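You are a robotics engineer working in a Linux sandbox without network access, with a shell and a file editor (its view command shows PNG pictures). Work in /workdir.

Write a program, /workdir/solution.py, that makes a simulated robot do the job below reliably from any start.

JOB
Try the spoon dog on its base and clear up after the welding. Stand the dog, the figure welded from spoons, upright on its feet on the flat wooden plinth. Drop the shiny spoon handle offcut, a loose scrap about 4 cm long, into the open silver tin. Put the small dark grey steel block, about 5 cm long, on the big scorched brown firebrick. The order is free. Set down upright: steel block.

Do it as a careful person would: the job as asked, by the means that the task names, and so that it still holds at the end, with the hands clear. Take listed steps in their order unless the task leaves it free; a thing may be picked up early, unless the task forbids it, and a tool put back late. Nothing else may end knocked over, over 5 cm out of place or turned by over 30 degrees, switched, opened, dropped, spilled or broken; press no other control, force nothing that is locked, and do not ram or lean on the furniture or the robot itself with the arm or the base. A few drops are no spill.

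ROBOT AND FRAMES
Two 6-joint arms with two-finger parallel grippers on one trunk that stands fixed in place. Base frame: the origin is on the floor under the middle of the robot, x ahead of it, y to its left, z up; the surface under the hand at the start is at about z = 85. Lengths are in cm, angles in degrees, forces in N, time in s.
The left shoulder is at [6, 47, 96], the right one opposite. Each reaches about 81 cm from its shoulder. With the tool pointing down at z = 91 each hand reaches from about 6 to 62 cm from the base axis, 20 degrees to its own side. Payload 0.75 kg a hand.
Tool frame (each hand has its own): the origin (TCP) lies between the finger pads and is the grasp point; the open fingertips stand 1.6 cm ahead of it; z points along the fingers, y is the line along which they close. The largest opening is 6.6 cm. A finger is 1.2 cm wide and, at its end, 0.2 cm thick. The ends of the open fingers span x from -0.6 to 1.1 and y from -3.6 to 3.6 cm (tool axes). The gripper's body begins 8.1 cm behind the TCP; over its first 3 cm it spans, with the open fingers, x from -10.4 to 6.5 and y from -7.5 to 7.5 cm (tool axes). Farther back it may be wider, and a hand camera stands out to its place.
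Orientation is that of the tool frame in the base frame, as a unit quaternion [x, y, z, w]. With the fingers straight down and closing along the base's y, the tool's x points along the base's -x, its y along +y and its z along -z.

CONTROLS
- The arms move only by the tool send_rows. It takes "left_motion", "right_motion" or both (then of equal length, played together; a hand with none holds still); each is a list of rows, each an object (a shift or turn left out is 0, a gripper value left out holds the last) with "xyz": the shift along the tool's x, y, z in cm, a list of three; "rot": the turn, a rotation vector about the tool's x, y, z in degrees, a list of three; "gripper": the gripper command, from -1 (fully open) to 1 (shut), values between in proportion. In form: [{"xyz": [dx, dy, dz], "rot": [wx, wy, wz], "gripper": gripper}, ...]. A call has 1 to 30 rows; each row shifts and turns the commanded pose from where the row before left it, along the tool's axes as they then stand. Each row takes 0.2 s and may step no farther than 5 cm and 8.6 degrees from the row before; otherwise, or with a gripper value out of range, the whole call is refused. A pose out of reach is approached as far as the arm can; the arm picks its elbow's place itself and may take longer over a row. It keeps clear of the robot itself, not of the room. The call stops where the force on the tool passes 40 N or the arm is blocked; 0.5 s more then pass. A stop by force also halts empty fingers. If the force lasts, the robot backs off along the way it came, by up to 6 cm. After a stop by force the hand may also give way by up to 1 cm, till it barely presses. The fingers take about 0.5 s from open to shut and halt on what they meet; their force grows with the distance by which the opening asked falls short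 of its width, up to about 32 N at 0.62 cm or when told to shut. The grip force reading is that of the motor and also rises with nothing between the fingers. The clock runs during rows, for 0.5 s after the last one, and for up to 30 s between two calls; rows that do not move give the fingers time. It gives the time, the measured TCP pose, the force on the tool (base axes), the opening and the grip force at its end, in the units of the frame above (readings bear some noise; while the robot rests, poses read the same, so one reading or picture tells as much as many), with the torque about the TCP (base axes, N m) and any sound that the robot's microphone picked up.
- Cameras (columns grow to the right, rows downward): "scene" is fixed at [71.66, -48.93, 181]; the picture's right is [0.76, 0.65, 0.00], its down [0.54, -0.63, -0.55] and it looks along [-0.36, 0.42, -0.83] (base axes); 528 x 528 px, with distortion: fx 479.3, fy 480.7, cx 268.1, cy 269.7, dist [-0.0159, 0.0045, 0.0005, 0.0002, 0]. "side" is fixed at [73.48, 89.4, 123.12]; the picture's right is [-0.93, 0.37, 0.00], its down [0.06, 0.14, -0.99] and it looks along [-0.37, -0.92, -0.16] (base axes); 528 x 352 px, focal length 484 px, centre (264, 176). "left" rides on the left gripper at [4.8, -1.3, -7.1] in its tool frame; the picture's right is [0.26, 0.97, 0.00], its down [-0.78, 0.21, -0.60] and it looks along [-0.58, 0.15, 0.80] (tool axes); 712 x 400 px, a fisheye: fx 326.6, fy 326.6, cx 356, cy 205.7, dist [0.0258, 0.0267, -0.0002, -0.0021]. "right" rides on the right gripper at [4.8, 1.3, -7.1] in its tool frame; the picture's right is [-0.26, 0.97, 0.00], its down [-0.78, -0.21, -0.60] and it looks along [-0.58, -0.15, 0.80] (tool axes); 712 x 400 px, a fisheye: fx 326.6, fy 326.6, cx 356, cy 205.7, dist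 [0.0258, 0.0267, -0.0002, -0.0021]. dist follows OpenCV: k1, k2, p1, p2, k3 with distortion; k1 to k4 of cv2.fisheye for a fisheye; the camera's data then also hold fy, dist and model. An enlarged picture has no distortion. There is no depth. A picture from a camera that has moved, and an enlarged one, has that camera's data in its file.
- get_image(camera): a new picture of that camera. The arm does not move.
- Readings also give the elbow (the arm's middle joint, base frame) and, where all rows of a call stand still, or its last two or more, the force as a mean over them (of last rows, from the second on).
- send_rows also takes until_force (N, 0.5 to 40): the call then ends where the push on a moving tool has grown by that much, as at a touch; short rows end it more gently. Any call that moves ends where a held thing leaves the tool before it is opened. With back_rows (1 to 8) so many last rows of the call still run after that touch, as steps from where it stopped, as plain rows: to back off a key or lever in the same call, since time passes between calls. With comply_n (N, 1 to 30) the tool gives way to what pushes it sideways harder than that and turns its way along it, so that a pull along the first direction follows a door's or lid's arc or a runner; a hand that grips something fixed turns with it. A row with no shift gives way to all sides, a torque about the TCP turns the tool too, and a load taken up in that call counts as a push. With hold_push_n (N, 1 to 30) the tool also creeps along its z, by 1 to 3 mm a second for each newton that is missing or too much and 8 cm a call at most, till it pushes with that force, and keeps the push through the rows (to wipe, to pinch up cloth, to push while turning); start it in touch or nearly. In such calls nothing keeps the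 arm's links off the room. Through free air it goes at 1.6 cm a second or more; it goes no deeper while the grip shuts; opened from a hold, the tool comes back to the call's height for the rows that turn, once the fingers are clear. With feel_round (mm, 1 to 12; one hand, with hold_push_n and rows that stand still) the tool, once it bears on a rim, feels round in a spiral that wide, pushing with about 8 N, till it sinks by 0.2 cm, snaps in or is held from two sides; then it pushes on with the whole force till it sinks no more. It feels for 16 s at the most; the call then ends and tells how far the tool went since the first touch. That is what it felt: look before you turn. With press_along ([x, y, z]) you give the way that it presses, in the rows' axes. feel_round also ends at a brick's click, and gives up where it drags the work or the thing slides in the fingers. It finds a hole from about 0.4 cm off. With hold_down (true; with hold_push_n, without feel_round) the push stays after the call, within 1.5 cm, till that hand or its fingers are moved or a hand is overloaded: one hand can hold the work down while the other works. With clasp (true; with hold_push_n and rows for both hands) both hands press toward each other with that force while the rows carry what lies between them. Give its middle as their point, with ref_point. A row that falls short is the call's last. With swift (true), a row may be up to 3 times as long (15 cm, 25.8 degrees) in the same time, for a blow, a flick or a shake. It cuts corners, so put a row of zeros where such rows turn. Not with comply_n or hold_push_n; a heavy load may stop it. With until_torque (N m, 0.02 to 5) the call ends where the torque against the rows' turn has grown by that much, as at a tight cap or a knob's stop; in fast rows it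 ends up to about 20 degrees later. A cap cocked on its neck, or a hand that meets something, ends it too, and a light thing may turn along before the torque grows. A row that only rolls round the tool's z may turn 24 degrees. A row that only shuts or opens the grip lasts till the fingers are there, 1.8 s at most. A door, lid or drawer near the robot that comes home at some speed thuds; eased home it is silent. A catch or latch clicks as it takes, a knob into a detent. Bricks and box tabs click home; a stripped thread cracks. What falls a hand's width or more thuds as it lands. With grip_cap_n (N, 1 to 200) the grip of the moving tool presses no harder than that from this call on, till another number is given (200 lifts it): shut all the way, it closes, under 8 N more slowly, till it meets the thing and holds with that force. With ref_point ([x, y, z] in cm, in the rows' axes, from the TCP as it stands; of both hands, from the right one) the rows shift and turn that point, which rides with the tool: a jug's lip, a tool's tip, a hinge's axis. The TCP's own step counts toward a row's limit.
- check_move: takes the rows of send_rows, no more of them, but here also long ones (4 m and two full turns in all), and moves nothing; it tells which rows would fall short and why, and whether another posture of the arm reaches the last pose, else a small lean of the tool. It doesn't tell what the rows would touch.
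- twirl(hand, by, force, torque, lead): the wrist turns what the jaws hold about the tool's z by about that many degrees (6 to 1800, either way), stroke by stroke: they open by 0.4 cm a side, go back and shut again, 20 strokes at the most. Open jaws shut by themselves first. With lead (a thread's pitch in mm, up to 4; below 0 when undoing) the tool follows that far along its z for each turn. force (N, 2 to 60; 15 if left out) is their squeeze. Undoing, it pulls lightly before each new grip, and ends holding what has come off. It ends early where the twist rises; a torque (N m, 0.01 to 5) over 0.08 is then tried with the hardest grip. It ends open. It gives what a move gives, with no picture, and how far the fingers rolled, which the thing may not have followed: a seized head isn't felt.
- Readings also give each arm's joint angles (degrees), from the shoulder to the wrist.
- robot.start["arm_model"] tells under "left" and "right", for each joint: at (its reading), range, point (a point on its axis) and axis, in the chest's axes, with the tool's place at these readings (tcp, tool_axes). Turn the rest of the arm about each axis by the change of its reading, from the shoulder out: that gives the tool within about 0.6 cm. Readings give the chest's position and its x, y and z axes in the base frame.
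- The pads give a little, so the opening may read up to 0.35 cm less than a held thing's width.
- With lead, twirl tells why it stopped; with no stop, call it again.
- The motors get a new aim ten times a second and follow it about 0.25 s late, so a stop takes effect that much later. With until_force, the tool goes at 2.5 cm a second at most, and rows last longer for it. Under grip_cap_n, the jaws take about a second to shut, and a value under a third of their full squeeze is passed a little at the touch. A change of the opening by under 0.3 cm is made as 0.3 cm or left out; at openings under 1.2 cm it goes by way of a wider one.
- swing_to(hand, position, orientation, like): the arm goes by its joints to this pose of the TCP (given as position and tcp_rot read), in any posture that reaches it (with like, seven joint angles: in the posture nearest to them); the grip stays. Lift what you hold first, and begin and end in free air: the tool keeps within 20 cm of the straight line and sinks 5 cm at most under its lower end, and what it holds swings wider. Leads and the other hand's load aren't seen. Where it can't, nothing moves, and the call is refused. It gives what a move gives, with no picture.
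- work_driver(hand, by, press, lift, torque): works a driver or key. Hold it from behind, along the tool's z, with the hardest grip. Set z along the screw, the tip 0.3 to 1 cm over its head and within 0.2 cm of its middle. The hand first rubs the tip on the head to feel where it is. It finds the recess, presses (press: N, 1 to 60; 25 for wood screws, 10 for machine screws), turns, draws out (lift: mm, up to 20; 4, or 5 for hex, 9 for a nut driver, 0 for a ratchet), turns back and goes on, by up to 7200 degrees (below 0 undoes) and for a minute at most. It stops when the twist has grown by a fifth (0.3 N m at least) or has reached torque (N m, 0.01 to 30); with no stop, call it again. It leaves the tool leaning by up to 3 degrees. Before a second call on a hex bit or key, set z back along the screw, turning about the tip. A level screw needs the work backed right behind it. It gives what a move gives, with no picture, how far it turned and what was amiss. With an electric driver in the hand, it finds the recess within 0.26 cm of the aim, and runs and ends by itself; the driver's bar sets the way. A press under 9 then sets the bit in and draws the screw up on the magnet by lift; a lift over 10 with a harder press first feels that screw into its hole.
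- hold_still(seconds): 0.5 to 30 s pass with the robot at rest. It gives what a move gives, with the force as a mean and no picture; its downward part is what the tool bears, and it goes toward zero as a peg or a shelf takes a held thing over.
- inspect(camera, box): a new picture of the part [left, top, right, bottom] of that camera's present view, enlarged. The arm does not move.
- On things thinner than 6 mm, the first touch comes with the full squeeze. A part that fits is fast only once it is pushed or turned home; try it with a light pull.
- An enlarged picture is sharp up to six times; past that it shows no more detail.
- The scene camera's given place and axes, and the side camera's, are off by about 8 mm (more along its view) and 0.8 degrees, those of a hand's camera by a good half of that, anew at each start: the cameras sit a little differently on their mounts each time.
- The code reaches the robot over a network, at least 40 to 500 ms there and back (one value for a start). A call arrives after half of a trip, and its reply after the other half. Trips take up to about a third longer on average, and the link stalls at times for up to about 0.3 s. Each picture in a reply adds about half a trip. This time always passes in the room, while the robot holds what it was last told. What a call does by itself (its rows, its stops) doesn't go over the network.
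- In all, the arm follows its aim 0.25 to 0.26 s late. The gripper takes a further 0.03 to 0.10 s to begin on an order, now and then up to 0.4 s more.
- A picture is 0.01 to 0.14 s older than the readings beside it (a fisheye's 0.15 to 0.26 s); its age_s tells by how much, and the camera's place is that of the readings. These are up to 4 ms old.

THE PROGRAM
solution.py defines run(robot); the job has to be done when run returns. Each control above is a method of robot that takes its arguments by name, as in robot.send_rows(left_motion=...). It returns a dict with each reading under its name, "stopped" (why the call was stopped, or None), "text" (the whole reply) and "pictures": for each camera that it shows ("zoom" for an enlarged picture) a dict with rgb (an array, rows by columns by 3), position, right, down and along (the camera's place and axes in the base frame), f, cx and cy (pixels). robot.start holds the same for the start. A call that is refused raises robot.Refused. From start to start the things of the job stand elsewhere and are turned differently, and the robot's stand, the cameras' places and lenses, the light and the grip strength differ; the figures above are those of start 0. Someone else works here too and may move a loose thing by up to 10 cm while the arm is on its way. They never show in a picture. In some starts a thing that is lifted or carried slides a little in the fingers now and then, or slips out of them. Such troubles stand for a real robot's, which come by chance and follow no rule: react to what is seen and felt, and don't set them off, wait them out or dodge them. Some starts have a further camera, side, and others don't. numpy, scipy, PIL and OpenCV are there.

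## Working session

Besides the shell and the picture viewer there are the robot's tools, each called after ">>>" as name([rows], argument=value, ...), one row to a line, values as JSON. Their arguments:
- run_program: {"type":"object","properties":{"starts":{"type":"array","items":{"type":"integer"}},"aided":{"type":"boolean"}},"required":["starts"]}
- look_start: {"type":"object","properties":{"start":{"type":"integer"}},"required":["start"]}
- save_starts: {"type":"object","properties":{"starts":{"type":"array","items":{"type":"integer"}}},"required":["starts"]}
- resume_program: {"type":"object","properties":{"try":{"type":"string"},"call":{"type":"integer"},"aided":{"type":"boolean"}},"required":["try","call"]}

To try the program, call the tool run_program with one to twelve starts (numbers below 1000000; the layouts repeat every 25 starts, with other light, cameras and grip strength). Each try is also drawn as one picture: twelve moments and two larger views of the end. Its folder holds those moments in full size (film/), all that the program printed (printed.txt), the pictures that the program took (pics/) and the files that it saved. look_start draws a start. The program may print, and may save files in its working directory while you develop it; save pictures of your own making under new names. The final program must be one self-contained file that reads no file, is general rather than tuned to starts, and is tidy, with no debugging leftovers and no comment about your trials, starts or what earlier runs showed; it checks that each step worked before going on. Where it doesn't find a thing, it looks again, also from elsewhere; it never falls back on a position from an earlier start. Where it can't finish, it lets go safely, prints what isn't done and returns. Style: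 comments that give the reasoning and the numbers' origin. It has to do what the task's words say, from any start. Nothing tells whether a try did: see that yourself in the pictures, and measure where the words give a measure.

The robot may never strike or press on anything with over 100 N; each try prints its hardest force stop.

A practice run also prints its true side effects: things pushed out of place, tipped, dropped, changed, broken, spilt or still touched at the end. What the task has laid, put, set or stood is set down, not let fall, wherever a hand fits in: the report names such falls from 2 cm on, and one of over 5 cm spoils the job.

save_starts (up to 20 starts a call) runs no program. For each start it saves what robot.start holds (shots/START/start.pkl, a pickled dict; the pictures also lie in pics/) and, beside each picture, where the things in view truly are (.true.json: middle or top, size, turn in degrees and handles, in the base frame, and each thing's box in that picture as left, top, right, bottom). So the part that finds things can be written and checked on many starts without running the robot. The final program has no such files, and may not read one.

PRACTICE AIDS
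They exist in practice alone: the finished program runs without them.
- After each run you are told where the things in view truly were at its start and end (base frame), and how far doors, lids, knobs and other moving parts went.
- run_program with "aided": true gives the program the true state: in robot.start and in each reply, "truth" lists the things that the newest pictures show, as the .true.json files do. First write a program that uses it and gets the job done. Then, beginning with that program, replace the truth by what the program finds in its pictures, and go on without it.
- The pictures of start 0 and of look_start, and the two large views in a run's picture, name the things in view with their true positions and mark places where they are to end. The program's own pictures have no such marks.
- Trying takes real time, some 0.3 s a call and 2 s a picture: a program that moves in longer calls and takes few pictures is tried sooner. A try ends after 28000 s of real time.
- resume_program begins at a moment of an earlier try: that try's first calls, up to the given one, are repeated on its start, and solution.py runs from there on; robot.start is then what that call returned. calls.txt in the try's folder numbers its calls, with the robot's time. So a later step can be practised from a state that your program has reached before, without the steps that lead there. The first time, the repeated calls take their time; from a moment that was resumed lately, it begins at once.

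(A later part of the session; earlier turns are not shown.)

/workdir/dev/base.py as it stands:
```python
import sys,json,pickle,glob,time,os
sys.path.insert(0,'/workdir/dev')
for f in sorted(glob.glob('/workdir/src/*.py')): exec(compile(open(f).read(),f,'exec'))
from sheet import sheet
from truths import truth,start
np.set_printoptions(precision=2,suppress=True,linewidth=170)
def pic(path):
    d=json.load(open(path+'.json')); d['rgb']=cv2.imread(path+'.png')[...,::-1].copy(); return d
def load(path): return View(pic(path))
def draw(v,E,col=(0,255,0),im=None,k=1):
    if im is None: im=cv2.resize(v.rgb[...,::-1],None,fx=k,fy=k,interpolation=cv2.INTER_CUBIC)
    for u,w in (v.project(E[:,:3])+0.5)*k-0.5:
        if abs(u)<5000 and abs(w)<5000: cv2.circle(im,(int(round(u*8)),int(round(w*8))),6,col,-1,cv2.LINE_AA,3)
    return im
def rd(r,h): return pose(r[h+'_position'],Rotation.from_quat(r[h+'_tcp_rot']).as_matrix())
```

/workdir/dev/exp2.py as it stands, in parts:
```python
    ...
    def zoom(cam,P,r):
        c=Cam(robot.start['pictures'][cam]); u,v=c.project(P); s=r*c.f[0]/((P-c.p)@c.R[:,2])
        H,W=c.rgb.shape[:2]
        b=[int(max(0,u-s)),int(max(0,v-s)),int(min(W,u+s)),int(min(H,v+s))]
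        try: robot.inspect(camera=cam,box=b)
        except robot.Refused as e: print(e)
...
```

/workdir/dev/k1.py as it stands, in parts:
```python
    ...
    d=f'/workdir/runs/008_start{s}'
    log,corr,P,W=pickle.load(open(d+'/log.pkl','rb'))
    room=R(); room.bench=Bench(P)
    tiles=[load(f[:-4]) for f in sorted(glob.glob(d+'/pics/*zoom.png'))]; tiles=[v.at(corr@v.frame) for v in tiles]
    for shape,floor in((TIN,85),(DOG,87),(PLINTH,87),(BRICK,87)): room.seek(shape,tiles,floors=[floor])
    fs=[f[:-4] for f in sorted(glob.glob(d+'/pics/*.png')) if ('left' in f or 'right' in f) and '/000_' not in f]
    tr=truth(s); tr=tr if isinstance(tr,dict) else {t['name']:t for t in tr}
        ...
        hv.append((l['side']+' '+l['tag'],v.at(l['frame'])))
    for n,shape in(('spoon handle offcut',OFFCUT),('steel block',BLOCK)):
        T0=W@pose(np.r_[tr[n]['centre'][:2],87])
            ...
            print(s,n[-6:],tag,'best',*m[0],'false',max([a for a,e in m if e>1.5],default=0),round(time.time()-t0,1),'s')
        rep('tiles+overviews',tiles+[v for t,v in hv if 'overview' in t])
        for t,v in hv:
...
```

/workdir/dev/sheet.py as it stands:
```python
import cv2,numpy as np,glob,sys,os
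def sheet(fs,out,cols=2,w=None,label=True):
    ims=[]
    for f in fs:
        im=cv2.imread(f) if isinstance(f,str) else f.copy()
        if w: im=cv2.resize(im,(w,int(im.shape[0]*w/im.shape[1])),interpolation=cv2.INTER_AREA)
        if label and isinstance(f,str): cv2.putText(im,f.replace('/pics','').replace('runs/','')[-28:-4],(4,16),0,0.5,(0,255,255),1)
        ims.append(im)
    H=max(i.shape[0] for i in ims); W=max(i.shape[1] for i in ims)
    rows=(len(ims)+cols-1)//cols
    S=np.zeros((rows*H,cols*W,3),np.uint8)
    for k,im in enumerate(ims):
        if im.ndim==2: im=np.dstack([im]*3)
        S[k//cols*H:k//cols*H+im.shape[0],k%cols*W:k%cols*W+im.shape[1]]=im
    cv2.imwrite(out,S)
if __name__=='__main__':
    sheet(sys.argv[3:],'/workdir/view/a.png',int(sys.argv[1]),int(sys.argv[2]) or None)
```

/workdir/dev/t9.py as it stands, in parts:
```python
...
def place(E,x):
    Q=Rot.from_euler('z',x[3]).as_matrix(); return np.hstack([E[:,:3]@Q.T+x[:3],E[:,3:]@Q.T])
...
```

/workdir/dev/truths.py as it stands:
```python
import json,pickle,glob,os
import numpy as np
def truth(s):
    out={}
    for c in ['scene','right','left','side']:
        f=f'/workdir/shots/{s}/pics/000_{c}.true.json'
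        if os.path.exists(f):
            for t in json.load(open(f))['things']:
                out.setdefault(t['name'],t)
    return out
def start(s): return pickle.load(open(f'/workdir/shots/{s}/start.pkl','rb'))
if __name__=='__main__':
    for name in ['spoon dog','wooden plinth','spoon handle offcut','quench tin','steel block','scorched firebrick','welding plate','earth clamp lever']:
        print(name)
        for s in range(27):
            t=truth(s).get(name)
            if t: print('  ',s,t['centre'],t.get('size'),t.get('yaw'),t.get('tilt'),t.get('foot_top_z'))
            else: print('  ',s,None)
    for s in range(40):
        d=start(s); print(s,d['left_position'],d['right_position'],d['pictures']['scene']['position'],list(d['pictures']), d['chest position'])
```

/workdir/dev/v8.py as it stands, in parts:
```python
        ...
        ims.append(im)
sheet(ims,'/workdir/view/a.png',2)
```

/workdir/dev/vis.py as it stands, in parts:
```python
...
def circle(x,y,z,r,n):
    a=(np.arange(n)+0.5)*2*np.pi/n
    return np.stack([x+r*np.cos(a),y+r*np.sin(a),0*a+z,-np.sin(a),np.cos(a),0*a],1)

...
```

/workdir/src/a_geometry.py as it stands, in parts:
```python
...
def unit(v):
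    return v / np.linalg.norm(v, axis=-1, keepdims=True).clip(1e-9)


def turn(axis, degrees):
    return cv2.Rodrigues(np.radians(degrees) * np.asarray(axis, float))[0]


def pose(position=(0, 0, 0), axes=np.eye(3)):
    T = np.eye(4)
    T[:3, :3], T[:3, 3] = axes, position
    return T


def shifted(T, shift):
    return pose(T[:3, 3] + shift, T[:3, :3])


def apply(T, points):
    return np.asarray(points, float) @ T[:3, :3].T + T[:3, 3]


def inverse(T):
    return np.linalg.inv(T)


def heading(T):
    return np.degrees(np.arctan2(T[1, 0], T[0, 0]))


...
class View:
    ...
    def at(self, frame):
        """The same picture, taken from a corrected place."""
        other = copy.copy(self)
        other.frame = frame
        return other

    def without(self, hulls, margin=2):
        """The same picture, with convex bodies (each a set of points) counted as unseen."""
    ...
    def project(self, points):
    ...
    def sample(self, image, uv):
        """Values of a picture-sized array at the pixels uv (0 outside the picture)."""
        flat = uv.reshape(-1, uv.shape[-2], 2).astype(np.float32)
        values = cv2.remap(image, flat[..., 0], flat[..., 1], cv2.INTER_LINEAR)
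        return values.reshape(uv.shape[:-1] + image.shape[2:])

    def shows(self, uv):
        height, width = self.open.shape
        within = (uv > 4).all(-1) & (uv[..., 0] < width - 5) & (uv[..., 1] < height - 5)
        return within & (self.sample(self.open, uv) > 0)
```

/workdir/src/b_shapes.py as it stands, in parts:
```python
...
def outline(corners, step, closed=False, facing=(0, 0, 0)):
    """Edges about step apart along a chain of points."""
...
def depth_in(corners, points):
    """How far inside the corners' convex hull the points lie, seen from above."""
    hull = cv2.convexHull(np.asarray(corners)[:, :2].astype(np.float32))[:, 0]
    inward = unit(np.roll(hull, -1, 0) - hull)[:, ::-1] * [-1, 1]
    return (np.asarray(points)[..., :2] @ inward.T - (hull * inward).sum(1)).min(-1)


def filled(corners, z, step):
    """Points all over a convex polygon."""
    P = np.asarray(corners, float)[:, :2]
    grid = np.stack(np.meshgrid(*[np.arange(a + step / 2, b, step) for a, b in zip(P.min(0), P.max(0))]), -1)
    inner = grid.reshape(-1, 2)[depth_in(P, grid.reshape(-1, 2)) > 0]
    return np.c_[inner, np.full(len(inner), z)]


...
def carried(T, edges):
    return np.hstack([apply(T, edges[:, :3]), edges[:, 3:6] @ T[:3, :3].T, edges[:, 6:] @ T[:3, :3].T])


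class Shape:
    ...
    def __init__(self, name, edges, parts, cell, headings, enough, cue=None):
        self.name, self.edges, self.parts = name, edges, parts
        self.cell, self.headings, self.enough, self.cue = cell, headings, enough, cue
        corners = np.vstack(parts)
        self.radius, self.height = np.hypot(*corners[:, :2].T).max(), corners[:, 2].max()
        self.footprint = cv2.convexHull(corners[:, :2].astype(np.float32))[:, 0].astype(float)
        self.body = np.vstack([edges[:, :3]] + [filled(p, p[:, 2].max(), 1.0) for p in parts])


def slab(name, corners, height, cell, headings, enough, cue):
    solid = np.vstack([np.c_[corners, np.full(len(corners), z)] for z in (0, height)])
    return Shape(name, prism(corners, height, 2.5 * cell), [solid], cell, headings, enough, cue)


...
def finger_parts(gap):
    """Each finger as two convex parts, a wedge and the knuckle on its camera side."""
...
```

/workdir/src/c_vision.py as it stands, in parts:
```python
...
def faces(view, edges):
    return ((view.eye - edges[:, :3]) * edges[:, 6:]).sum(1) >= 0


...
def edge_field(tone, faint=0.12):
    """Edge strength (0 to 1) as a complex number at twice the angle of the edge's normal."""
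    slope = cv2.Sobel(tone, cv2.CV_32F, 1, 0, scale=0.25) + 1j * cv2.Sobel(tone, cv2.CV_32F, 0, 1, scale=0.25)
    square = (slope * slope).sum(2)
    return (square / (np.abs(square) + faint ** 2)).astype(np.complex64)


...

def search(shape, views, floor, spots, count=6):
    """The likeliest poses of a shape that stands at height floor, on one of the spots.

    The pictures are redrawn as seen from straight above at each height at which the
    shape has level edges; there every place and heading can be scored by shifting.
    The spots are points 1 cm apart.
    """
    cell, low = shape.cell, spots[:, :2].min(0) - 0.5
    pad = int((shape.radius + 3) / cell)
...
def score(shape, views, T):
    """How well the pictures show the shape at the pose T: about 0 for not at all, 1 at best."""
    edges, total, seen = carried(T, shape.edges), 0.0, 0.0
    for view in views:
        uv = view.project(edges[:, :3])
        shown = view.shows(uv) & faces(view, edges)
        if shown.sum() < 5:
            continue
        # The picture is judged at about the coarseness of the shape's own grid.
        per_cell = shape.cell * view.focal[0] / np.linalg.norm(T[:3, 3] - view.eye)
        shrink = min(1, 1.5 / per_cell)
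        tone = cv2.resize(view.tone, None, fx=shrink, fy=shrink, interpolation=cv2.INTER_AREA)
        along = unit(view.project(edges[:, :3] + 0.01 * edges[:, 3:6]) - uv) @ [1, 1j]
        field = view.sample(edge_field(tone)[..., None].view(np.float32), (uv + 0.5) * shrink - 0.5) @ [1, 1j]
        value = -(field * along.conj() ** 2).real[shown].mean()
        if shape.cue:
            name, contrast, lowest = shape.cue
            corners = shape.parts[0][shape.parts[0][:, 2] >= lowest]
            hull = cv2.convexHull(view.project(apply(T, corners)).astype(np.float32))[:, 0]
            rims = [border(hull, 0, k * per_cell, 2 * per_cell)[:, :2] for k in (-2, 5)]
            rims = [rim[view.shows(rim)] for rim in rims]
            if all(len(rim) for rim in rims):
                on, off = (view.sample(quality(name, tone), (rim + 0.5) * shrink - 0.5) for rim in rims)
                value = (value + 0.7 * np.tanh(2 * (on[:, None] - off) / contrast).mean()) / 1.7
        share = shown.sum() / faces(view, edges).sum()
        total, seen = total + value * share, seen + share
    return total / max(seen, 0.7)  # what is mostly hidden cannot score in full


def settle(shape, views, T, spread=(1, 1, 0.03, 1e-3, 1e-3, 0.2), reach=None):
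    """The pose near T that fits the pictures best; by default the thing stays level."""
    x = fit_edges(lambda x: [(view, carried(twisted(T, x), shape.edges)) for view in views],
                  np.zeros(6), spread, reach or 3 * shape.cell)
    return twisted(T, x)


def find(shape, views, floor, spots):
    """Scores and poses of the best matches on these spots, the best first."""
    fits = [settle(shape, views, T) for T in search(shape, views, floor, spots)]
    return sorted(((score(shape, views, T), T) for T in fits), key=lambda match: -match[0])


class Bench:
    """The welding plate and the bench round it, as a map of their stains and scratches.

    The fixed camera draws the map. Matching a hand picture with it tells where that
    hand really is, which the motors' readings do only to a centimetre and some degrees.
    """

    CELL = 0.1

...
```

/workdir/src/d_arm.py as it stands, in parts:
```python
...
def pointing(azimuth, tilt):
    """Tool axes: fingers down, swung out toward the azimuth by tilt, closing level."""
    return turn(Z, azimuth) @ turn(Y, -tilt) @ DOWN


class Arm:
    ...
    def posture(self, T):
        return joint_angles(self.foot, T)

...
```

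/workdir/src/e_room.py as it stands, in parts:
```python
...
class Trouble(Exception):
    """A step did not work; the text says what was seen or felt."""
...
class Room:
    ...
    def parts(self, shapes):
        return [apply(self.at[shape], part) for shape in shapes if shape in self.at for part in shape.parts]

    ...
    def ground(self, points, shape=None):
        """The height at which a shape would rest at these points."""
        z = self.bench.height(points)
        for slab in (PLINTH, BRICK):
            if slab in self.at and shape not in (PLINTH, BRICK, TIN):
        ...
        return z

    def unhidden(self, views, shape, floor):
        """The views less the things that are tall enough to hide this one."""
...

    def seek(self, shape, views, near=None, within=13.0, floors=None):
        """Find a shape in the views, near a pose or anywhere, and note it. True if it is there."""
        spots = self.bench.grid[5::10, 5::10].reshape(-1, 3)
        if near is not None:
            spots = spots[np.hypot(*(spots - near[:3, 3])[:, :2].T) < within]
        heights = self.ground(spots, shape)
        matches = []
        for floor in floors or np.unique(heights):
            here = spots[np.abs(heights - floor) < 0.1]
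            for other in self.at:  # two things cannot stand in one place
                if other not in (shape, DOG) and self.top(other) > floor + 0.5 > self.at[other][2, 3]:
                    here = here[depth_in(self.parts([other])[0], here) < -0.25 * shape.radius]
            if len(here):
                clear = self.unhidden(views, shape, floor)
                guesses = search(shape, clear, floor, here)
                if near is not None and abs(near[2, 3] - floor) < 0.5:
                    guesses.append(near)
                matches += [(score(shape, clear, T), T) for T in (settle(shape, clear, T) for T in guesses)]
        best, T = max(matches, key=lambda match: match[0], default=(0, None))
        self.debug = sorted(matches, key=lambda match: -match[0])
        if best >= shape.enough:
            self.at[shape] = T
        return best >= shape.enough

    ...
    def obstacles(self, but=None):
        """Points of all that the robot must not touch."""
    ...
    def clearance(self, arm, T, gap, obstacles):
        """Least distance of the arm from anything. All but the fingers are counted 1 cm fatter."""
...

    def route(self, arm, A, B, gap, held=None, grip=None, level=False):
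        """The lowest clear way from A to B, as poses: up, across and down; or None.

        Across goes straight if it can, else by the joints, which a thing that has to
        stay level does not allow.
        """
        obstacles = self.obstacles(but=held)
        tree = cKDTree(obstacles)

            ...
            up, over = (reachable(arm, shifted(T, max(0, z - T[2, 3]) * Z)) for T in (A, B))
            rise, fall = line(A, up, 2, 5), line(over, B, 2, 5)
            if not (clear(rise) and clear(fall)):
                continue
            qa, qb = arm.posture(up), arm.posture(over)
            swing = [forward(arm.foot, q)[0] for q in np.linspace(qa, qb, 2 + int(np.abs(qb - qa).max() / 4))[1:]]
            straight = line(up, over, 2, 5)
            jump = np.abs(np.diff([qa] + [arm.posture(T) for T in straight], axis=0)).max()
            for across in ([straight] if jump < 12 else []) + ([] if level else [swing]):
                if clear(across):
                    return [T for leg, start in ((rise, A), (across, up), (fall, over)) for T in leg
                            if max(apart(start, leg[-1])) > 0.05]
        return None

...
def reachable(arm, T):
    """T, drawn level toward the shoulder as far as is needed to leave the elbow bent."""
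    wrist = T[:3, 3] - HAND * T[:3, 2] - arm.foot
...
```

```bash
cd /workdir/dev && cat > k2.py <<'E'
from base import *
class R(Room):
    def __init__(s): s.at={}
def setup(s,run='008'):
    d=f'/workdir/runs/{run}_start{s}'
    log,corr,P,W=pickle.load(open(d+'/log.pkl','rb'))
    room=R(); room.bench=Bench(P)
    tiles=[load(f[:-4]) for f in sorted(glob.glob(d+'/pics/*zoom.png'))]; tiles=[v.at(corr@v.frame) for v in tiles]
    for shape,floor in((TIN,85),(DOG,87),(PLINTH,87),(BRICK,87)): room.seek(shape,tiles,floors=[floor])
    fs=[f[:-4] for f in sorted(glob.glob(d+'/pics/*.png')) if ('left' in f or 'right' in f) and '/000_' not in f]
    tr=truth(s); tr=tr if isinstance(tr,dict) else {t['name']:t for t in tr}
    hv=[]
    for f,l in zip(fs,log):
        v=load(f).at(l['mount']).without(finger_parts(l['gap']),margin=5); r,c=np.indices(v.open.shape); v.open[np.hypot(c-v.centre[0],r-v.centre[1])>365]=0
        hv.append((l['side']+' '+l['tag'],v.at(l['frame'])))
    return room,tiles,hv,tr,W
def crop(v,shape,T,txt,size=170):
    c=v.project(T[:3,3]+Z); r=4.5*v.focal[0]/np.linalg.norm(T[:3,3]-v.eye); k=size/2/r
    M=np.array([[k,0,size/2-k*c[0]],[0,k,size/2-k*c[1]]]); im=cv2.warpAffine(v.rgb[...,::-1].copy(),M,(size,size),flags=cv2.INTER_CUBIC)
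    E=carried(T,shape.edges); E=E[faces(v,E)]
    for u,w in v.project(E[:,:3])*k+M[:,2]: cv2.circle(im,(int(u*8),int(w*8)),4,(0,255,0),-1,cv2.LINE_AA,3)
    cv2.putText(im,txt,(2,12),0,0.42,(0,255,255),1); return im
if __name__=='__main__':
  ims=[]
  for s in (1,7,6):
    room,tiles,hv,tr,W=setup(s)
    for n,shape in(('spoon handle offcut',OFFCUT),('steel block',BLOCK)):
        T0=W@pose(np.r_[tr[n]['centre'][:2],87],turn(Z,tr[n]['yaw']+(90 if 'block' in n else 180)))
        for views,k in [(tiles+[v for t,v in hv if 'overview' in t],{})]+[([v],dict(near=T0)) for t,v in hv if n in t and 'hover' in t][:1]:
            room.seek(shape,views,floors=[87],**k); room.at.pop(shape,None)
            F=[(a,T) for a,T in room.debug if np.linalg.norm((T-T0)[:2,3])>1.5][:1]
            Tt=settle(shape,views,T0)
            for tag,T in [('T',Tt)]+[('F',T) for a,T in F]:
                cl=room.unhidden(views,shape,87)
                vs=[v for v in cl if v.shows(v.project(apply(T,shape.edges[:,:3]))).mean()>.3][-3:]
                row=[crop(v,shape,T,f'{s} {tag} {score(shape,[v],T):.2f} / {score(shape,cl,T):.2f}') for v in vs]
                ims+=row+([np.zeros((170,170,3),np.uint8)]*(3-len(row)) if len(views)>1 else [])
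  sheet(ims,'/workdir/view/a.png',8)
E
python3 k2.py
```

```text
(no output)
```

View /workdir/view/a.png

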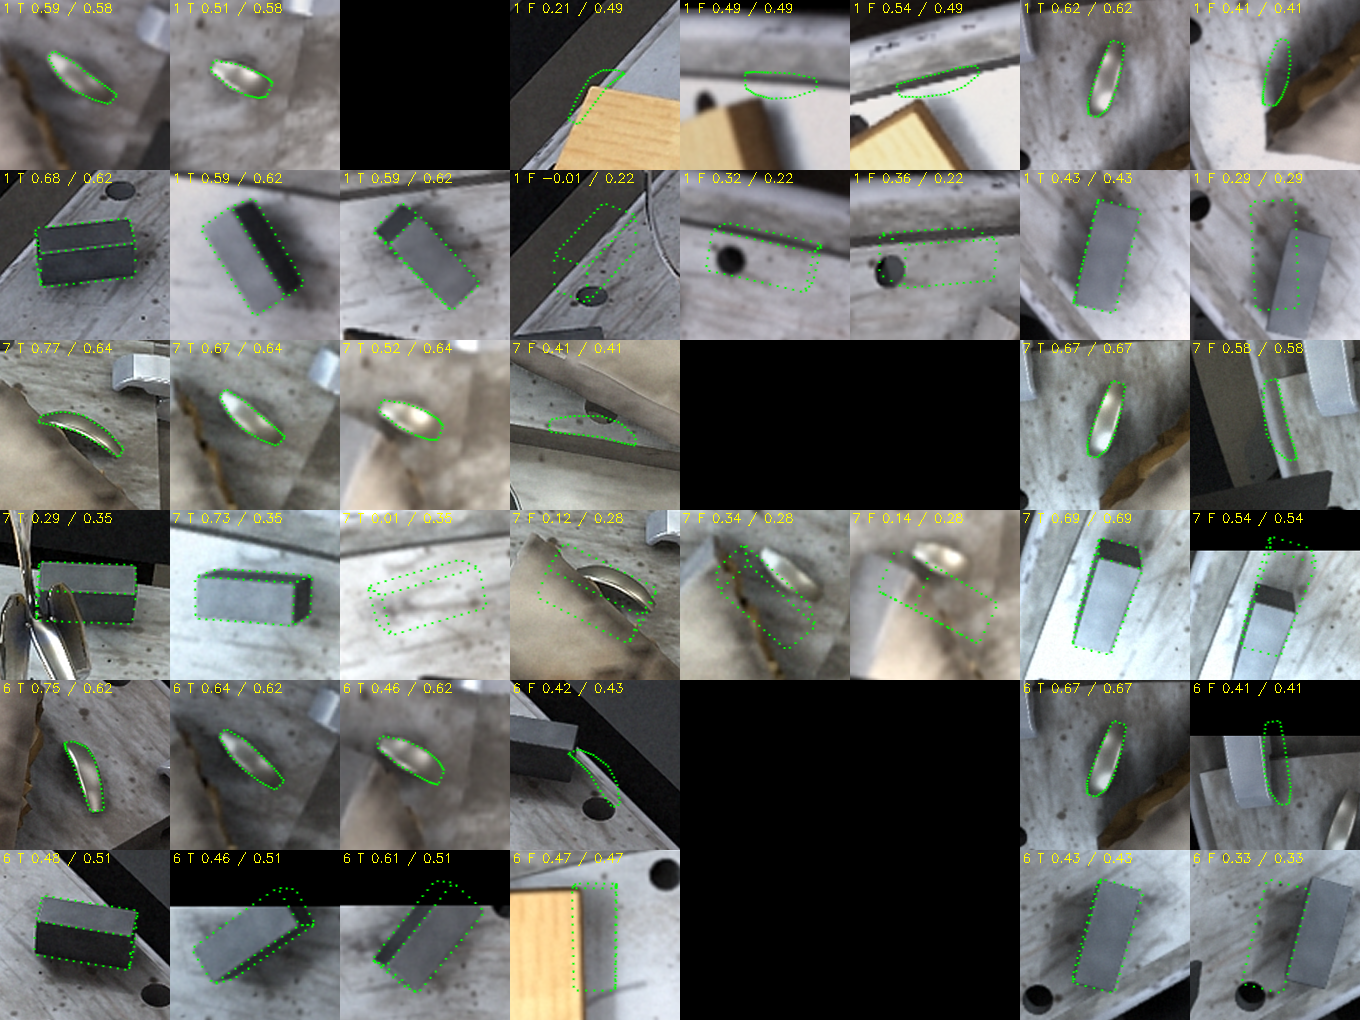

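```bash
cd /workdir && python3 - <<'E'
p='src/b_shapes.py'; s=open(p).read()
s=s.replace('''        self.body = np.vstack([edges[:, :3]] + [filled(p, p[:, 2].max(), 1.0) for p in parts])
''','''        self.body = np.vstack([edges[:, :3]] + [filled(p, p[:, 2].max(), 1.0) for p in parts])
        # Any long edge in the room matches one side of a small thing, but it runs on past the ends.
        length, width = self.footprint.max(0)
        self.beyond = [outline([(end * (length + 0.5), y, z), (end * (length + 2.5), y, z)], 0.3)
                       for end in (-1, 1) for y in np.linspace(-width, width, 5) for z in (0, self.height)
                       if self.radius < 4]
''')
open(p,'w').write(s)
p='src/c_vision.py'; s=open(p).read()
s=s.replace('''        along = unit(view.project(edges[:, :3] + 0.01 * edges[:, 3:6]) - uv) @ [1, 1j]
        field = view.sample(edge_field(tone)[..., None].view(np.float32), (uv + 0.5) * shrink - 0.5) @ [1, 1j]
        value = -(field * along.conj() ** 2).real[shown].mean()
''','''        field = edge_field(tone)[..., None].view(np.float32)

        def agreement(E):
            at = view.project(E[..., :3])
            along = unit(view.project(E[..., :3] + 0.01 * E[..., 3:6]) - at) @ [1, 1j]
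            return -(view.sample(field, (at + 0.5) * shrink - 0.5) @ [1, 1j] * along.conj() ** 2).real

        value = agreement(edges)[shown].mean()
''')
s=s.replace('''        share = shown.sum() / faces(view, edges).sum()
''','''        if shape.beyond:
            runs = np.array([carried(T, run) for run in shape.beyond])
            ends = (agreement(runs) * view.shows(view.project(runs[..., :3]))).mean(1).reshape(2, -1).max(1)
            value -= 0.5 * (ends - 0.3).clip(0).mean()
        share = shown.sum() / faces(view, edges).sum()
''')
s=s.replace('''def search(shape, views, floor, spots, count=6):''','''def search(shape, views, floor, spots, count):''')
a=s.index('def find(shape'); b=s.index('class Bench')
s=s[:a]+s[b:]
open(p,'w').write(s)
p='src/e_room.py'; s=open(p).read()
s=s.replace("guesses = search(shape, clear, floor, here)","guesses = search(shape, clear, floor, here, 6 + len(here) // 60 if shape.beyond else 5)")
open(p,'w').write(s)
E
cd dev && python3 k1.py
```

```text
3 [  27.39  -15.72   38.48 -145.04   93.19  132.08] [  27.39  -15.72   38.48 -145.04   93.19  132.08]
1 offcut tiles+overviews best 0.54 0.3 false 0.22 4.5 s
1 offcut hover best 0.59 0.3 false 0.43 0.4 s
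1 offcut  near best 0.61 0.3 false 0.51 0.3 s
1  block tiles+overviews best 0.62 0.2 false 0.17 2.2 s
1  block hover best 0.43 0.2 false 0.29 0.2 s
1  block  near best 0.53 0.2 false 0.21 0.2 s
1  block hover best 0.62 0.2 false 0.23 0.2 s
1  block  near best 0.66 0.2 false 0.3 0.2 s
7 offcut tiles+overviews best 0.62 0.2 false 0.33 4.5 s
7 offcut hover best 0.63 0.2 false 0.53 0.3 s
7 offcut  near best 0.72 0.1 false 0.41 0.3 s
7  block tiles+overviews best 0.37 26.7 false 0.37 2.4 s
7  block hover best 0.63 0.2 false 0.39 0.2 s
7  block  near best 0.43 8.0 false 0.43 0.2 s
13 offcut tiles+overviews best 0.59 0.2 false 0.4 4.4 s
13 offcut hover best 0.64 0.2 false 0.54 0.3 s
13 offcut  near best 0.7 0.2 false 0.42 0.3 s
13  block tiles+overviews best 0.54 0.2 false 0.28 2.3 s
13  block hover best 0.56 0.2 false 0.24 0.2 s
13  block  near best 0.66 0.2 false 0.33 0.2 s
6 offcut tiles+overviews best 0.59 0.2 false 0.34 3.5 s
6 offcut hover best 0.63 0.2 false 0.45 0.3 s
6 offcut  near best 0.63 0.2 false 0.4 0.3 s
6  block tiles+overviews best 0.51 0.2 false 0.42 2.2 s
6  block hover best 0.43 0.1 false 0.33 0.2 s
6  block  near best 0.47 0.1 false 0.32 0.2 s
```

```bash
cd /workdir && sed -i '1s/.*/import copy\nfrom collections import namedtuple\nfrom itertools import product/' src/a_geometry.py && cat > src/f_plans.py <<'E'
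# --------------------------------------------------------------------- plans

Hold = namedtuple("Hold", "grip opening cost")  # grip is the tool's pose in the thing's frame
Leg = namedtuple("Leg", "arm hold target last")  # one carry, to a tool pose; last unless it is a relay


def holds(point, depth, opening, azimuths, tilts, rolls=(0,), cost=0.0):
    """Ways to pinch a thing at a point, depth cm behind the fingertips. Straight down is best."""
    found = []
    for azimuth, tilt, roll in product(azimuths, tilts, rolls):
        axes = turn(Z, azimuth) @ turn(X, roll) @ pointing(0, tilt)
        grip = pose(point - axes @ (0.4, 0, 1.62 - depth), axes)
        found.append(Hold(grip, opening, cost + abs(tilt) / 40 + (roll / 15) ** 2))
    return found


# The pads reach 1.3 cm back from the fingertips. The dog's weight hangs just behind its
# toes, and a pinch on its back resists little twist, so it is taken right above them.
HOLDS = {DOG: holds((-2.5, 0, 10.04), 0.75, 3.6, (0, 180), range(-10, 11, 5), (0, -8, 8, -15, 15, -22, 22)),
         OFFCUT: holds((-0.3, 0, 0.85), 0.5, 3.0, (0, 180), range(-50, 51, 10)),
         BLOCK: holds((0, 0, 1.5), 0.8, 5.0, (0, 180), range(-45, 46, 15))
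         + holds((0, 0, 1.5), 0.8, FULL_GAP, (90, 270), range(-45, 46, 15), cost=1.5)}
BASES = {DOG: PLINTH, BLOCK: BRICK, OFFCUT: TIN}
LIFT = 1.5  # a thing is carried this high over where it is set down


def backed(T, distance):
    return T @ pose(-distance * Z)


def soles(shape):
    """The points on which a shape stands."""
    corners = np.vstack(shape.parts)
    return corners[corners[:, 2] < 0.25]


def stands_on(corners, shape, T, margin):
    """Whether a shape at the pose (or poses) T stands inside these corners."""
    feet = soles(shape) @ np.swapaxes(T[..., :3, :3], -1, -2) + T[..., None, :3, 3]
    return depth_in(corners, feet).min(-1) > margin


def spread_out(frame, xs, ys):
    """Level poses on a grid in a frame, at headings 15 degrees apart, and their (x, y, heading)."""
    numbers = np.array(list(product(xs, ys, range(0, 360, 15))), float)
    return np.array([frame @ pose((x, y, 0), turn(Z, angle)) for x, y, angle in numbers]), numbers


def strain(arm, T):
    """A cost for working at the tool poses T: none with 12 degrees left in each joint."""
    slack = np.minimum.reduce([arm.slack(U) for U in (T, backed(T, 3), pose(LIFT * Z) @ T)])
    return np.where(slack > 0, (1 - slack / 12).clip(0), np.inf)


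class Planner:
    """Chooses the arm, the hold and the place for a thing, from where all things are now."""

    def __init__(self, room, shape):
        self.room, self.shape = room, shape
        self.obstacles = room.obstacles(but=shape)
        self.tree = cKDTree(self.obstacles)
        self.places, self.costs = self.final_places()

    def final_places(self):
        base = BASES[self.shape]
        if base is TIN:
            return None, None
        top = self.room.at[base] @ pose(np.r_[base.footprint.mean(0), base.height])
        places, numbers = spread_out(top, np.arange(-3, 3.1, 1.5), np.arange(-3, 3.1, 1.5))
        off = np.hypot(*numbers[:, :2].T)
        costs = off / 3 + (base is PLINTH) * 1.5 * np.abs(np.sin(np.radians(numbers[:, 2])))  # the dog lengthwise
        good = stands_on(self.room.parts([base])[0], self.shape, places, 0.9) & (off < 3.1)
        return places[good], costs[good]

    def drops(self, arm):
        """Tool poses over the tin. Rolled over, the hand has its camera on top and sees in."""
        mouth = self.room.at[TIN][:3, 3] + (TIN_HEIGHT + 2.2) * Z
        bearing = np.degrees(np.arctan2(*(mouth - arm.foot)[1::-1]))
        poses, costs = [], []
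        for swing, tilt, roll, short in product(range(-30, 31, 15), range(0, 81, 10), (0, -145, 145, -160, 160), (0, 1)):
            axes = pointing(bearing + swing, tilt) @ turn(Z, roll)
            poses.append(pose(mouth - axes @ (0.4, 0, 1.1) - short * turn(Z, bearing) @ X, axes))
            costs.append(abs(swing) / 30 + abs(tilt - 40) / 60 + 2 * (roll == 0) + short)
        return np.array(poses), np.array(costs)

    def crowding(self, arm, hold, T):
        """A cost for how close the hand, on its way to and from T, and the thing come to anything."""
        body = apply(T @ inverse(hold.grip), self.shape.body)
        way = [backed(T, d) for d in (0, 1.5, 3)] + [reachable(arm, backed(T, d)) for d in (5, 7)]
        own = min(self.room.clearance(arm, U, hold.opening, body) for U in way)
        room = min(self.room.clearance(arm, U, hold.opening, self.obstacles) for U in way)
        return np.inf if own < 0.3 or room < 0.5 else max(0, 1 - own) + max(0, 2 - room)

    def free(self, place):
        """Whether the thing has room at this place; what it would stand on does not count."""
        others = self.obstacles[self.obstacles[:, 2] > place[2, 3] + 0.2]
        return cKDTree(others).query(apply(place, self.shape.body), distance_upper_bound=1.5)[0].min() > 1.5

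    def endings(self, arm, hold, count=3):
        """The best few (cost, tool pose) at which this hold finishes the thing's journey."""
        targets, costs = self.drops(arm) if self.places is None else (self.places @ hold.grip, self.costs)
        turning = np.abs(arm.posture(targets) - arm.posture(self.room.at[self.shape] @ hold.grip))[:, 5]
        costs = costs + strain(arm, targets) + turning / 300
        found = []
        for k in np.argsort(costs)[:40]:
            if len(found) >= count and costs[k] > sorted(c for c, _ in found)[count - 1] or np.isinf(costs[k]):
                break
            cost = costs[k] + self.crowding(arm, hold, targets[k])
            if np.isfinite(cost) and self.free(targets[k] @ inverse(hold.grip)):
                found.append((cost, targets[k]))
        return sorted(found, key=lambda ending: ending[0])[:count]

    def stopovers(self):
        """Places on the plate, or on its own base, where the thing could wait for another hold."""
        places = spread_out(self.room.bench.plate, np.arange(-14, 14, 1.5), np.arange(-27, 28, 1.5))[0]
        places[:, 2, 3] = self.room.ground(places[:, :3, 3] + places[:, :3, :3] @ soles(self.shape).mean(0), self.shape)
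        good = (places[:, 2, 3] == PLATE_TOP) & stands_on(self.room.bench.corners, self.shape, places, 1.0)
        for slab in (PLINTH, BRICK):
            corners = self.room.parts([slab])[0]
            good &= depth_in(corners, places[:, :3, 3] + places[:, :3, :3] @ soles(self.shape).mean(0)) < -2
            if slab is BASES[self.shape]:
                good |= stands_on(corners, self.shape, places, 1.0)
        return places[good]

    def passable(self, arm, hold, target):
        start = self.room.at[self.shape] @ hold.grip
        return self.room.route(arm, shifted(start, LIFT * Z), shifted(target, LIFT * Z), 2.0,
                               self.shape, hold.grip) is not None

    def leg(self):
        """The next carry: the whole way if one hold can do it well, else to a stopover."""
        takes, gives, direct = [], [], []
        for arm, hold in product(self.room.arms, HOLDS[self.shape]):
            start = self.room.at[self.shape] @ hold.grip
            take = hold.cost + strain(arm, start)
            if np.isfinite(take):
                take += self.crowding(arm, hold, start)
            if np.isfinite(take):
                takes.append((take, arm, hold))
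                direct += [(take + cost, Leg(arm, hold, T, True)) for cost, T in self.endings(arm, hold)]
        for cost, leg in sorted(direct, key=lambda option: option[0])[:12]:
            if self.passable(*leg[:3]):
                self.debug = cost
                return leg
        for arm, hold in product(self.room.arms, HOLDS[self.shape]):
            gives += [(hold.cost + cost, arm, hold) for cost, _ in self.endings(arm, hold, 1)]
        if takes and gives:
            places = self.stopovers()
            there, on = (np.array([cost + strain(arm, places @ hold.grip) for cost, arm, hold in ways])
                         for ways in (takes, gives))
            far = np.linalg.norm(places[:, :3] - self.room.at[self.shape][:3], axis=1) @ [0.3, 0, 0, 0.03]
            costs = there.min(0) + on.min(0) + far
            best = np.inf, None
            for k in np.argsort(costs):
                if costs[k] >= best[0]:
                    break
                if not self.free(places[k]):
                    continue
                (first, arm, hold), (second, _, _) = (
                    min(((table[i, k] + self.crowding(*ways[i][1:], places[k] @ ways[i][2].grip), *ways[i][1:])
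                         for i in np.argsort(table[:, k])[:3]), key=lambda way: way[0])
                    for ways, table in ((takes, there), (gives, on)))
                if first + second + far[k] < best[0] - 0.3 and self.passable(arm, hold, places[k] @ hold.grip):
                    best = first + second + far[k], Leg(arm, hold, places[k] @ hold.grip, False)
            if best[1]:
                self.debug = best[0]
                return best[1]
        raise Trouble(f"no hand can take the {self.shape.name} to the {BASES[self.shape].name}")


E
python3 - <<'E'
p='/workdir/src/e_room.py'; s=open(p).read()
s=s.replace("def route(self, arm, A, B, gap, held=None, grip=None, level=False):","def route(self, arm, A, B, gap, held=None, grip=None):")
s=s.replace("([] if level else [swing])","([] if held in (DOG, BLOCK) else [swing])")
open(p,'w').write(s)
E
cat > dev/p1.py <<'E'
from base import *
class A(Arm):
    def __init__(s,side):
        s.side,s.sign=side,1 if side=='left' else -1; s.shoulder=s.foot=np.array([6.,47*s.sign,96]); s.measured=[]; s.gap=6.6; s.home=s.read=pose((24,47*s.sign,114),DOWN)
class R(Room):
    def __init__(s,n):
        tr=truth(n); tr=tr if isinstance(tr,dict) else {t['name']:t for t in tr}
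        s.arms=[A('left'),A('right')]; d=np.array(tr['spoon dog']['centre'][:2])
        s.bench=Bench(pose(np.r_[d-(4.85,3.05),87]))
        P=lambda n,z,dy:pose(np.r_[tr[n]['centre'][:2],z],turn(Z,tr[n]['yaw']+dy))
        s.at={DOG:P('spoon dog',87,180),PLINTH:P('wooden plinth',87,0),TIN:P('quench tin',85,0),BLOCK:P('steel block',87,90),
              BRICK:pose(np.r_[d+(-1.7,19.05),87]),OFFCUT:pose(np.r_[d+(-13.15,21.75),87],turn(Z,68))}
def describe(h):
    R=h.grip[:3,:3]; return f'az{np.degrees(np.arctan2(-R[0,1],R[1,1])):4.0f} roll{np.degrees(np.arcsin(R[2,1])):4.0f} tilt{np.degrees(np.arctan2(-R[2,0],-R[2,2])):4.0f}'
if __name__=='__main__':
  for n in map(int,sys.argv[1:]):
    room=R(n)
    for shape in (OFFCUT,BLOCK,DOG):
        for k in range(3):
            t0=time.time(); pl=Planner(room,shape)
            try: leg=pl.leg()
            except Trouble as e: print(n,e,round(time.time()-t0,1)); break
            O=leg.target@inverse(leg.hold.grip)
            rel=inverse(room.at[BASES[shape]])@O
            print(f'{n:2} {shape.name[-6:]:6} {leg.arm.side:5}',describe(leg.hold),f'cost {pl.debug:.1f}','->' if leg.last else 'RELAY',(rel if leg.last else O)[:3,3].round(1),round(heading(rel if leg.last else O)),leg.arm.posture(leg.target)[3:].round(),f'{time.time()-t0:.1f}s')
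            room.at[shape]=O
            if leg.last: break
        if shape is OFFCUT: room.at.pop(OFFCUT)
E
cd dev; (python3 p1.py $(seq 0 12) > /tmp/a.txt 2>&1 &  python3 p1.py $(seq 13 24) > /tmp/b.txt 2>&1; wait); cat /tmp/a.txt /tmp/b.txt
```

```text
0 no hand can take the offcut to the tin 4.9
 0  block left  az  -0 roll   0 tilt  -0 cost 1.5 -> [2.  0.7 2.9] 105 [   0.   86. -151.] 4.1s
 0 on dog right az  -0 roll   0 tilt  -0 cost 0.0 -> [0.  0.  2.5] 180 [ 0. 79. 14.] 0.7s
1 no hand can take the offcut to the tin 5.4
 1  block left  az  -0 roll   0 tilt -15 cost 2.1 -> [2.  0.7 2.9] -60 [ 9. 88. 36.] 1.7s
 1 on dog left  az  -0 roll  -8 tilt   5 cost 1.4 RELAY [38.8  0.8 87. ] 15 [  2.  83. -73.] 4.6s
 1 on dog right az  -0 roll   8 tilt   5 cost 0.5 -> [ 0.  -0.   2.5] 0 [ 5. 79. 25.] 0.5s
2 no hand can take the offcut to the tin 5.1
 2  block left  az  -0 roll   0 tilt  15 cost 1.8 -> [2.  0.7 2.9] -45 [-7. 50. 24.] 3.3s
 2 on dog left  az  -0 roll  -8 tilt  -0 cost 0.9 RELAY [33.8 -1.2 87. ] 15 [ -2.  84. -76.] 6.9s
 2 on dog right az  -0 roll   0 tilt  -0 cost 0.0 -> [0.  0.  2.5] 0 [ 0. 82. 49.] 0.6s
3 no hand can take the offcut to the tin 4.4
 3  block left  az 180 roll   0 tilt  45 cost 3.8 -> [2.  0.7 2.9] 90 [-53.  48.  88.] 2.1s
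 3 on dog right az  -0 roll   0 tilt  -0 cost 0.0 -> [0.  0.  2.5] 0 [ 0. 78. 26.] 0.7s
4 no hand can take the offcut to the tin 4.4
 4  block left  az  -0 roll   0 tilt  -0 cost 1.3 -> [2.  0.7 2.9] 120 [   0.   67. -141.] 2.8s
 4 on dog left  az  -0 roll -22 tilt  10 cost 3.2 -> [0.  0.  2.5] 180 [  0.  74. -68.] 0.3s
5 no hand can take the offcut to the tin 4.7
 5  block left  az 180 roll   0 tilt  -0 cost 1.7 -> [2.  0.7 2.9] -60 [   0.   71. -153.] 3.1s
 5 on dog right az  -0 roll  15 tilt  10 cost 2.3 -> [ 0.  -0.   2.5] 0 [ 5. 61. 40.] 0.3s
6 no hand can take the offcut to the tin 5.4
 6  block left  az 180 roll   0 tilt -15 cost 2.0 -> [2.  0.7 2.9] 30 [ 16.  60. 108.] 2.7s
 6 on dog left  az  -0 roll  -8 tilt  -0 cost 1.0 RELAY [33.8  1.8 87. ] 30 [  0.  80. -91.] 8.0s
 6 on dog right az  -0 roll   0 tilt   5 cost 0.2 -> [0.  0.  2.5] 0 [-4. 80. 62.] 0.8s
7 no hand can take the offcut to the tin 6.2
 7  block left  az  -0 roll   0 tilt  30 cost 2.8 -> [2.  0.7 2.9] 0 [ 25.  37. -48.] 2.5s
 7 on dog left  az  -0 roll  -8 tilt  10 cost 2.1 RELAY [38.8  1.8 87. ] 0 [  4.  75. -59.] 3.7s
 7 on dog right az  -0 roll   8 tilt  10 cost 0.8 -> [0.  0.  2.5] 180 [-1. 76. 43.] 0.5s
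8 no hand can take the offcut to the tin 6.1
 8  block left  az 180 roll   0 tilt  -0 cost 1.3 -> [2.  0.7 2.9] -150 [  0.  75. -67.] 5.1s
 8 on dog right az  -0 roll   0 tilt  10 cost 0.6 -> [0.  0.  2.5] 180 [-7. 73. 44.] 0.5s
9 no hand can take the offcut to the tin 5.7
 9  block left  az 180 roll   0 tilt  -0 cost 2.5 -> [2.  0.7 2.9] 150 [ 0. 68.  9.] 4.3s
 9 on dog left  az  -0 roll -22 tilt  10 cost 3.7 -> [3.  0.  2.5] 180 [ -8.  72. -47.] 0.4s
10 no hand can take the offcut to the tin 5.4
10  block left  az 180 roll   0 tilt  -0 cost 1.3 -> [2.  0.7 2.9] -75 [   0.   66. -119.] 4.9s
10 on dog left  az  -0 roll -22 tilt  10 cost 3.0 -> [0.  0.  2.5] 180 [ -0.  73. -66.] 0.5s
11 no hand can take the offcut to the tin 5.5
11  block left  az  -0 roll   0 tilt -15 cost 2.0 -> [2.  0.7 2.9] 90 [-17.  64. -88.] 2.8s
11 on dog left  az  -0 roll -15 tilt   5 cost 1.1 -> [0.  0.  2.5] 0 [ -3.  80. -61.] 0.7s
12 no hand can take the offcut to the tin 5.5
12  block left  az 180 roll   0 tilt  15 cost 1.8 -> [2.  0.7 2.9] 120 [-4. 62. 17.] 4.1s
12 on dog right az  -0 roll   0 tilt  -0 cost 0.0 -> [0.  0.  2.5] 0 [ 0. 78.  8.] 0.8s
13 no hand can take the offcut to the tin 4.8
13  block right az  -0 roll   0 tilt  30 cost 3.5 -> [0.5 0.7 2.9] 30 [-17.  62.  35.] 2.3s
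13 on dog right az  -0 roll   0 tilt  -0 cost 0.0 -> [-0.   0.   2.5] 0 [ 0. 78.  0.] 0.7s
14 no hand can take the offcut to the tin 5.4
14  block left  az 180 roll   0 tilt -15 cost 2.5 -> [2.  0.7 2.9] 30 [ 14.  59. 119.] 1.9s
14 on dog left  az  -0 roll  -8 tilt   5 cost 1.7 RELAY [38.8 -0.7 87. ] -15 [ -3.  84. -41.] 5.8s
14 on dog right az  -0 roll   8 tilt   5 cost 0.4 -> [0.  0.  2.5] 180 [-1. 74. 64.] 0.5s
15 no hand can take the offcut to the tin 5.0
15  block left  az 180 roll   0 tilt  30 cost 2.8 -> [2.  0.7 2.9] 180 [ 29.  36. -55.] 2.3s
15 on dog left  az  -0 roll  -8 tilt  -0 cost 0.8 RELAY [33.8 -1.3 87. ] 30 [  0.  85. -92.] 6.0s
15 on dog right az  -0 roll   0 tilt  -0 cost 0.0 -> [-0.   0.   2.5] 180 [ 0. 82. 33.] 0.7s
16 no hand can take the offcut to the tin 4.3
16  block right az  -0 roll   0 tilt  30 cost 3.1 -> [0.5 0.7 2.9] 30 [-17.  62.  35.] 2.3s
16 on dog right az  -0 roll   0 tilt  -0 cost 0.0 -> [0.  0.  2.5] 0 [ 0. 79. 20.] 0.6s
17 no hand can take the offcut to the tin 4.4
17  block left  az  -0 roll   0 tilt  15 cost 2.6 -> [0.5 2.2 2.9] -75 [-8. 74. 33.] 2.9s
17 on dog right az  -0 roll   0 tilt  -0 cost 0.0 -> [0.  0.  2.5] 0 [ 0. 80.  4.] 0.6s
18 no hand can take the offcut to the tin 4.5
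18  block left  az 180 roll   0 tilt  -0 cost 1.7 -> [2.  0.7 2.9] 30 [  0.  67. 129.] 2.8s
18 on dog left  az  -0 roll -22 tilt  10 cost 3.1 -> [-0.   0.   2.5] 180 [  4.  74. -75.] 0.4s
19 no hand can take the offcut to the tin 4.1
19  block left  az  -0 roll   0 tilt  30 cost 2.7 -> [2.  0.7 2.9] 0 [ 29.  57. -68.] 2.7s
19 on dog right az  -0 roll   0 tilt  -0 cost 0.0 -> [0.  0.  2.5] 180 [ 0. 78. 25.] 0.8s
20 no hand can take the offcut to the tin 5.9
20  block left  az 180 roll   0 tilt  -0 cost 1.3 -> [2.  0.7 2.9] 30 [  0.  69. 122.] 5.0s
20 on dog left  az  -0 roll  -8 tilt  -0 cost 0.8 RELAY [33.8 -1.3 87. ] 30 [  0.  85. -92.] 7.4s
20 on dog right az  -0 roll   0 tilt  -0 cost 0.0 -> [0.  0.  2.5] 180 [ 0. 84. 35.] 0.9s
21 no hand can take the offcut to the tin 5.3
21  block left  az 180 roll   0 tilt  15 cost 2.0 -> [2.  0.7 2.9] 120 [-4. 62. 17.] 2.4s
21 on dog right az  -0 roll   0 tilt  -0 cost 0.1 -> [0.  0.  2.5] 180 [ 0. 79. 33.] 0.8s
22 no hand can take the offcut to the tin 5.4
22  block left  az 180 roll   0 tilt  -0 cost 2.1 -> [2.  0.7 2.9] 150 [ 0. 66. 16.] 4.0s
22 on dog left  az  -0 roll -15 tilt  10 cost 1.5 -> [ 0.  -0.   2.5] 180 [  5.  79. -74.] 0.6s
23 no hand can take the offcut to the tin 5.8
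23  block left  az  -0 roll   0 tilt  -0 cost 1.3 -> [2.  0.7 2.9] -45 [ 0. 69. 18.] 4.0s
23 on dog left  az  -0 roll  -8 tilt  -0 cost 0.8 RELAY [33.8 -1.3 87. ] 30 [  0.  85. -92.] 7.5s
23 on dog right az  -0 roll   0 tilt  -0 cost 0.0 -> [0.  0.  2.5] 0 [ 0. 83. 37.] 0.9s
24 no hand can take the offcut to the tin 6.0
24  block left  az  -0 roll   0 tilt  -0 cost 1.3 -> [2.  0.7 2.9] 30 [  0.  72. -62.] 5.0s
24 on dog right az  -0 roll  15 tilt  10 cost 2.3 -> [0.  0.  2.5] 180 [ 4. 60. 45.] 0.3s
```

```bash
cd /workdir/dev && cat > p2.py <<'E'
from p1 import *
room=R(0); pl=Planner(room,OFFCUT); arm=room.arms[1]
for h in HOLDS[OFFCUT]:
    G=room.at[OFFCUT]@h.grip; body=apply(room.at[OFFCUT],OFFCUT.body)
    print(describe(h),strain(arm,G),round(room.clearance(arm,G,h.opening,body),2),round(room.clearance(arm,G,h.opening,pl.obstacles),2),[round(c,1) for c,T in pl.endings(arm,h)])
E
python3 p2.py
```

```text
az  -0 roll   0 tilt -50 inf -2.57 -2.57 [np.float64(2.7), np.float64(3.1)]
az  -0 roll   0 tilt -40 inf -0.09 -0.36 [np.float64(2.7), np.float64(3.1)]
az  -0 roll   0 tilt -30 inf 0.93 -0.44 [np.float64(2.7), np.float64(3.1)]
az  -0 roll   0 tilt -20 inf 0.93 -0.72 [np.float64(2.7), np.float64(3.1)]
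az  -0 roll   0 tilt -10 inf 0.93 -0.72 [np.float64(2.7), np.float64(3.1)]
az  -0 roll   0 tilt  -0 inf 0.93 -0.72 [np.float64(2.7), np.float64(3.1)]
az  -0 roll   0 tilt  10 inf 0.93 -0.97 [np.float64(2.7), np.float64(3.1)]
az  -0 roll   0 tilt  20 0.0 0.93 -0.97 [np.float64(2.7), np.float64(3.1)]
az  -0 roll   0 tilt  30 0.0 0.93 -0.97 [np.float64(2.7), np.float64(3.1)]
az  -0 roll   0 tilt  40 0.3325805668483227 0.93 -0.92 [np.float64(2.7), np.float64(3.1)]
az  -0 roll   0 tilt  50 inf 0.01 -0.92 [np.float64(2.7), np.float64(3.1)]
az 180 roll   0 tilt -50 inf -2.57 -3.48 [np.float64(2.7), np.float64(3.3)]
az 180 roll   0 tilt -40 inf -0.09 -2.06 [np.float64(2.8), np.float64(3.3)]
az 180 roll   0 tilt -30 inf 0.93 -0.97 [np.float64(2.8), np.float64(3.3)]
az 180 roll   0 tilt -20 inf 0.93 -0.97 [np.float64(2.8), np.float64(3.3)]
az 180 roll   0 tilt -10 inf 0.93 -0.97 [np.float64(2.8), np.float64(3.3)]
az 180 roll   0 tilt  -0 inf 0.93 -0.9 [np.float64(2.8), np.float64(3.3)]
az 180 roll   0 tilt  10 inf 0.93 -0.74 [np.float64(2.8), np.float64(3.3)]
az 180 roll   0 tilt  20 inf 0.93 -0.72 [np.float64(2.8), np.float64(3.3)]
az 180 roll   0 tilt  30 inf 0.93 -0.66 [np.float64(2.8), np.float64(3.3)]
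az 180 roll   0 tilt  40 inf 0.93 -0.47 [np.float64(2.8), np.float64(3.3)]
az 180 roll   0 tilt  50 inf 0.01 -1.21 [np.float64(2.8), np.float64(3.3)]
```

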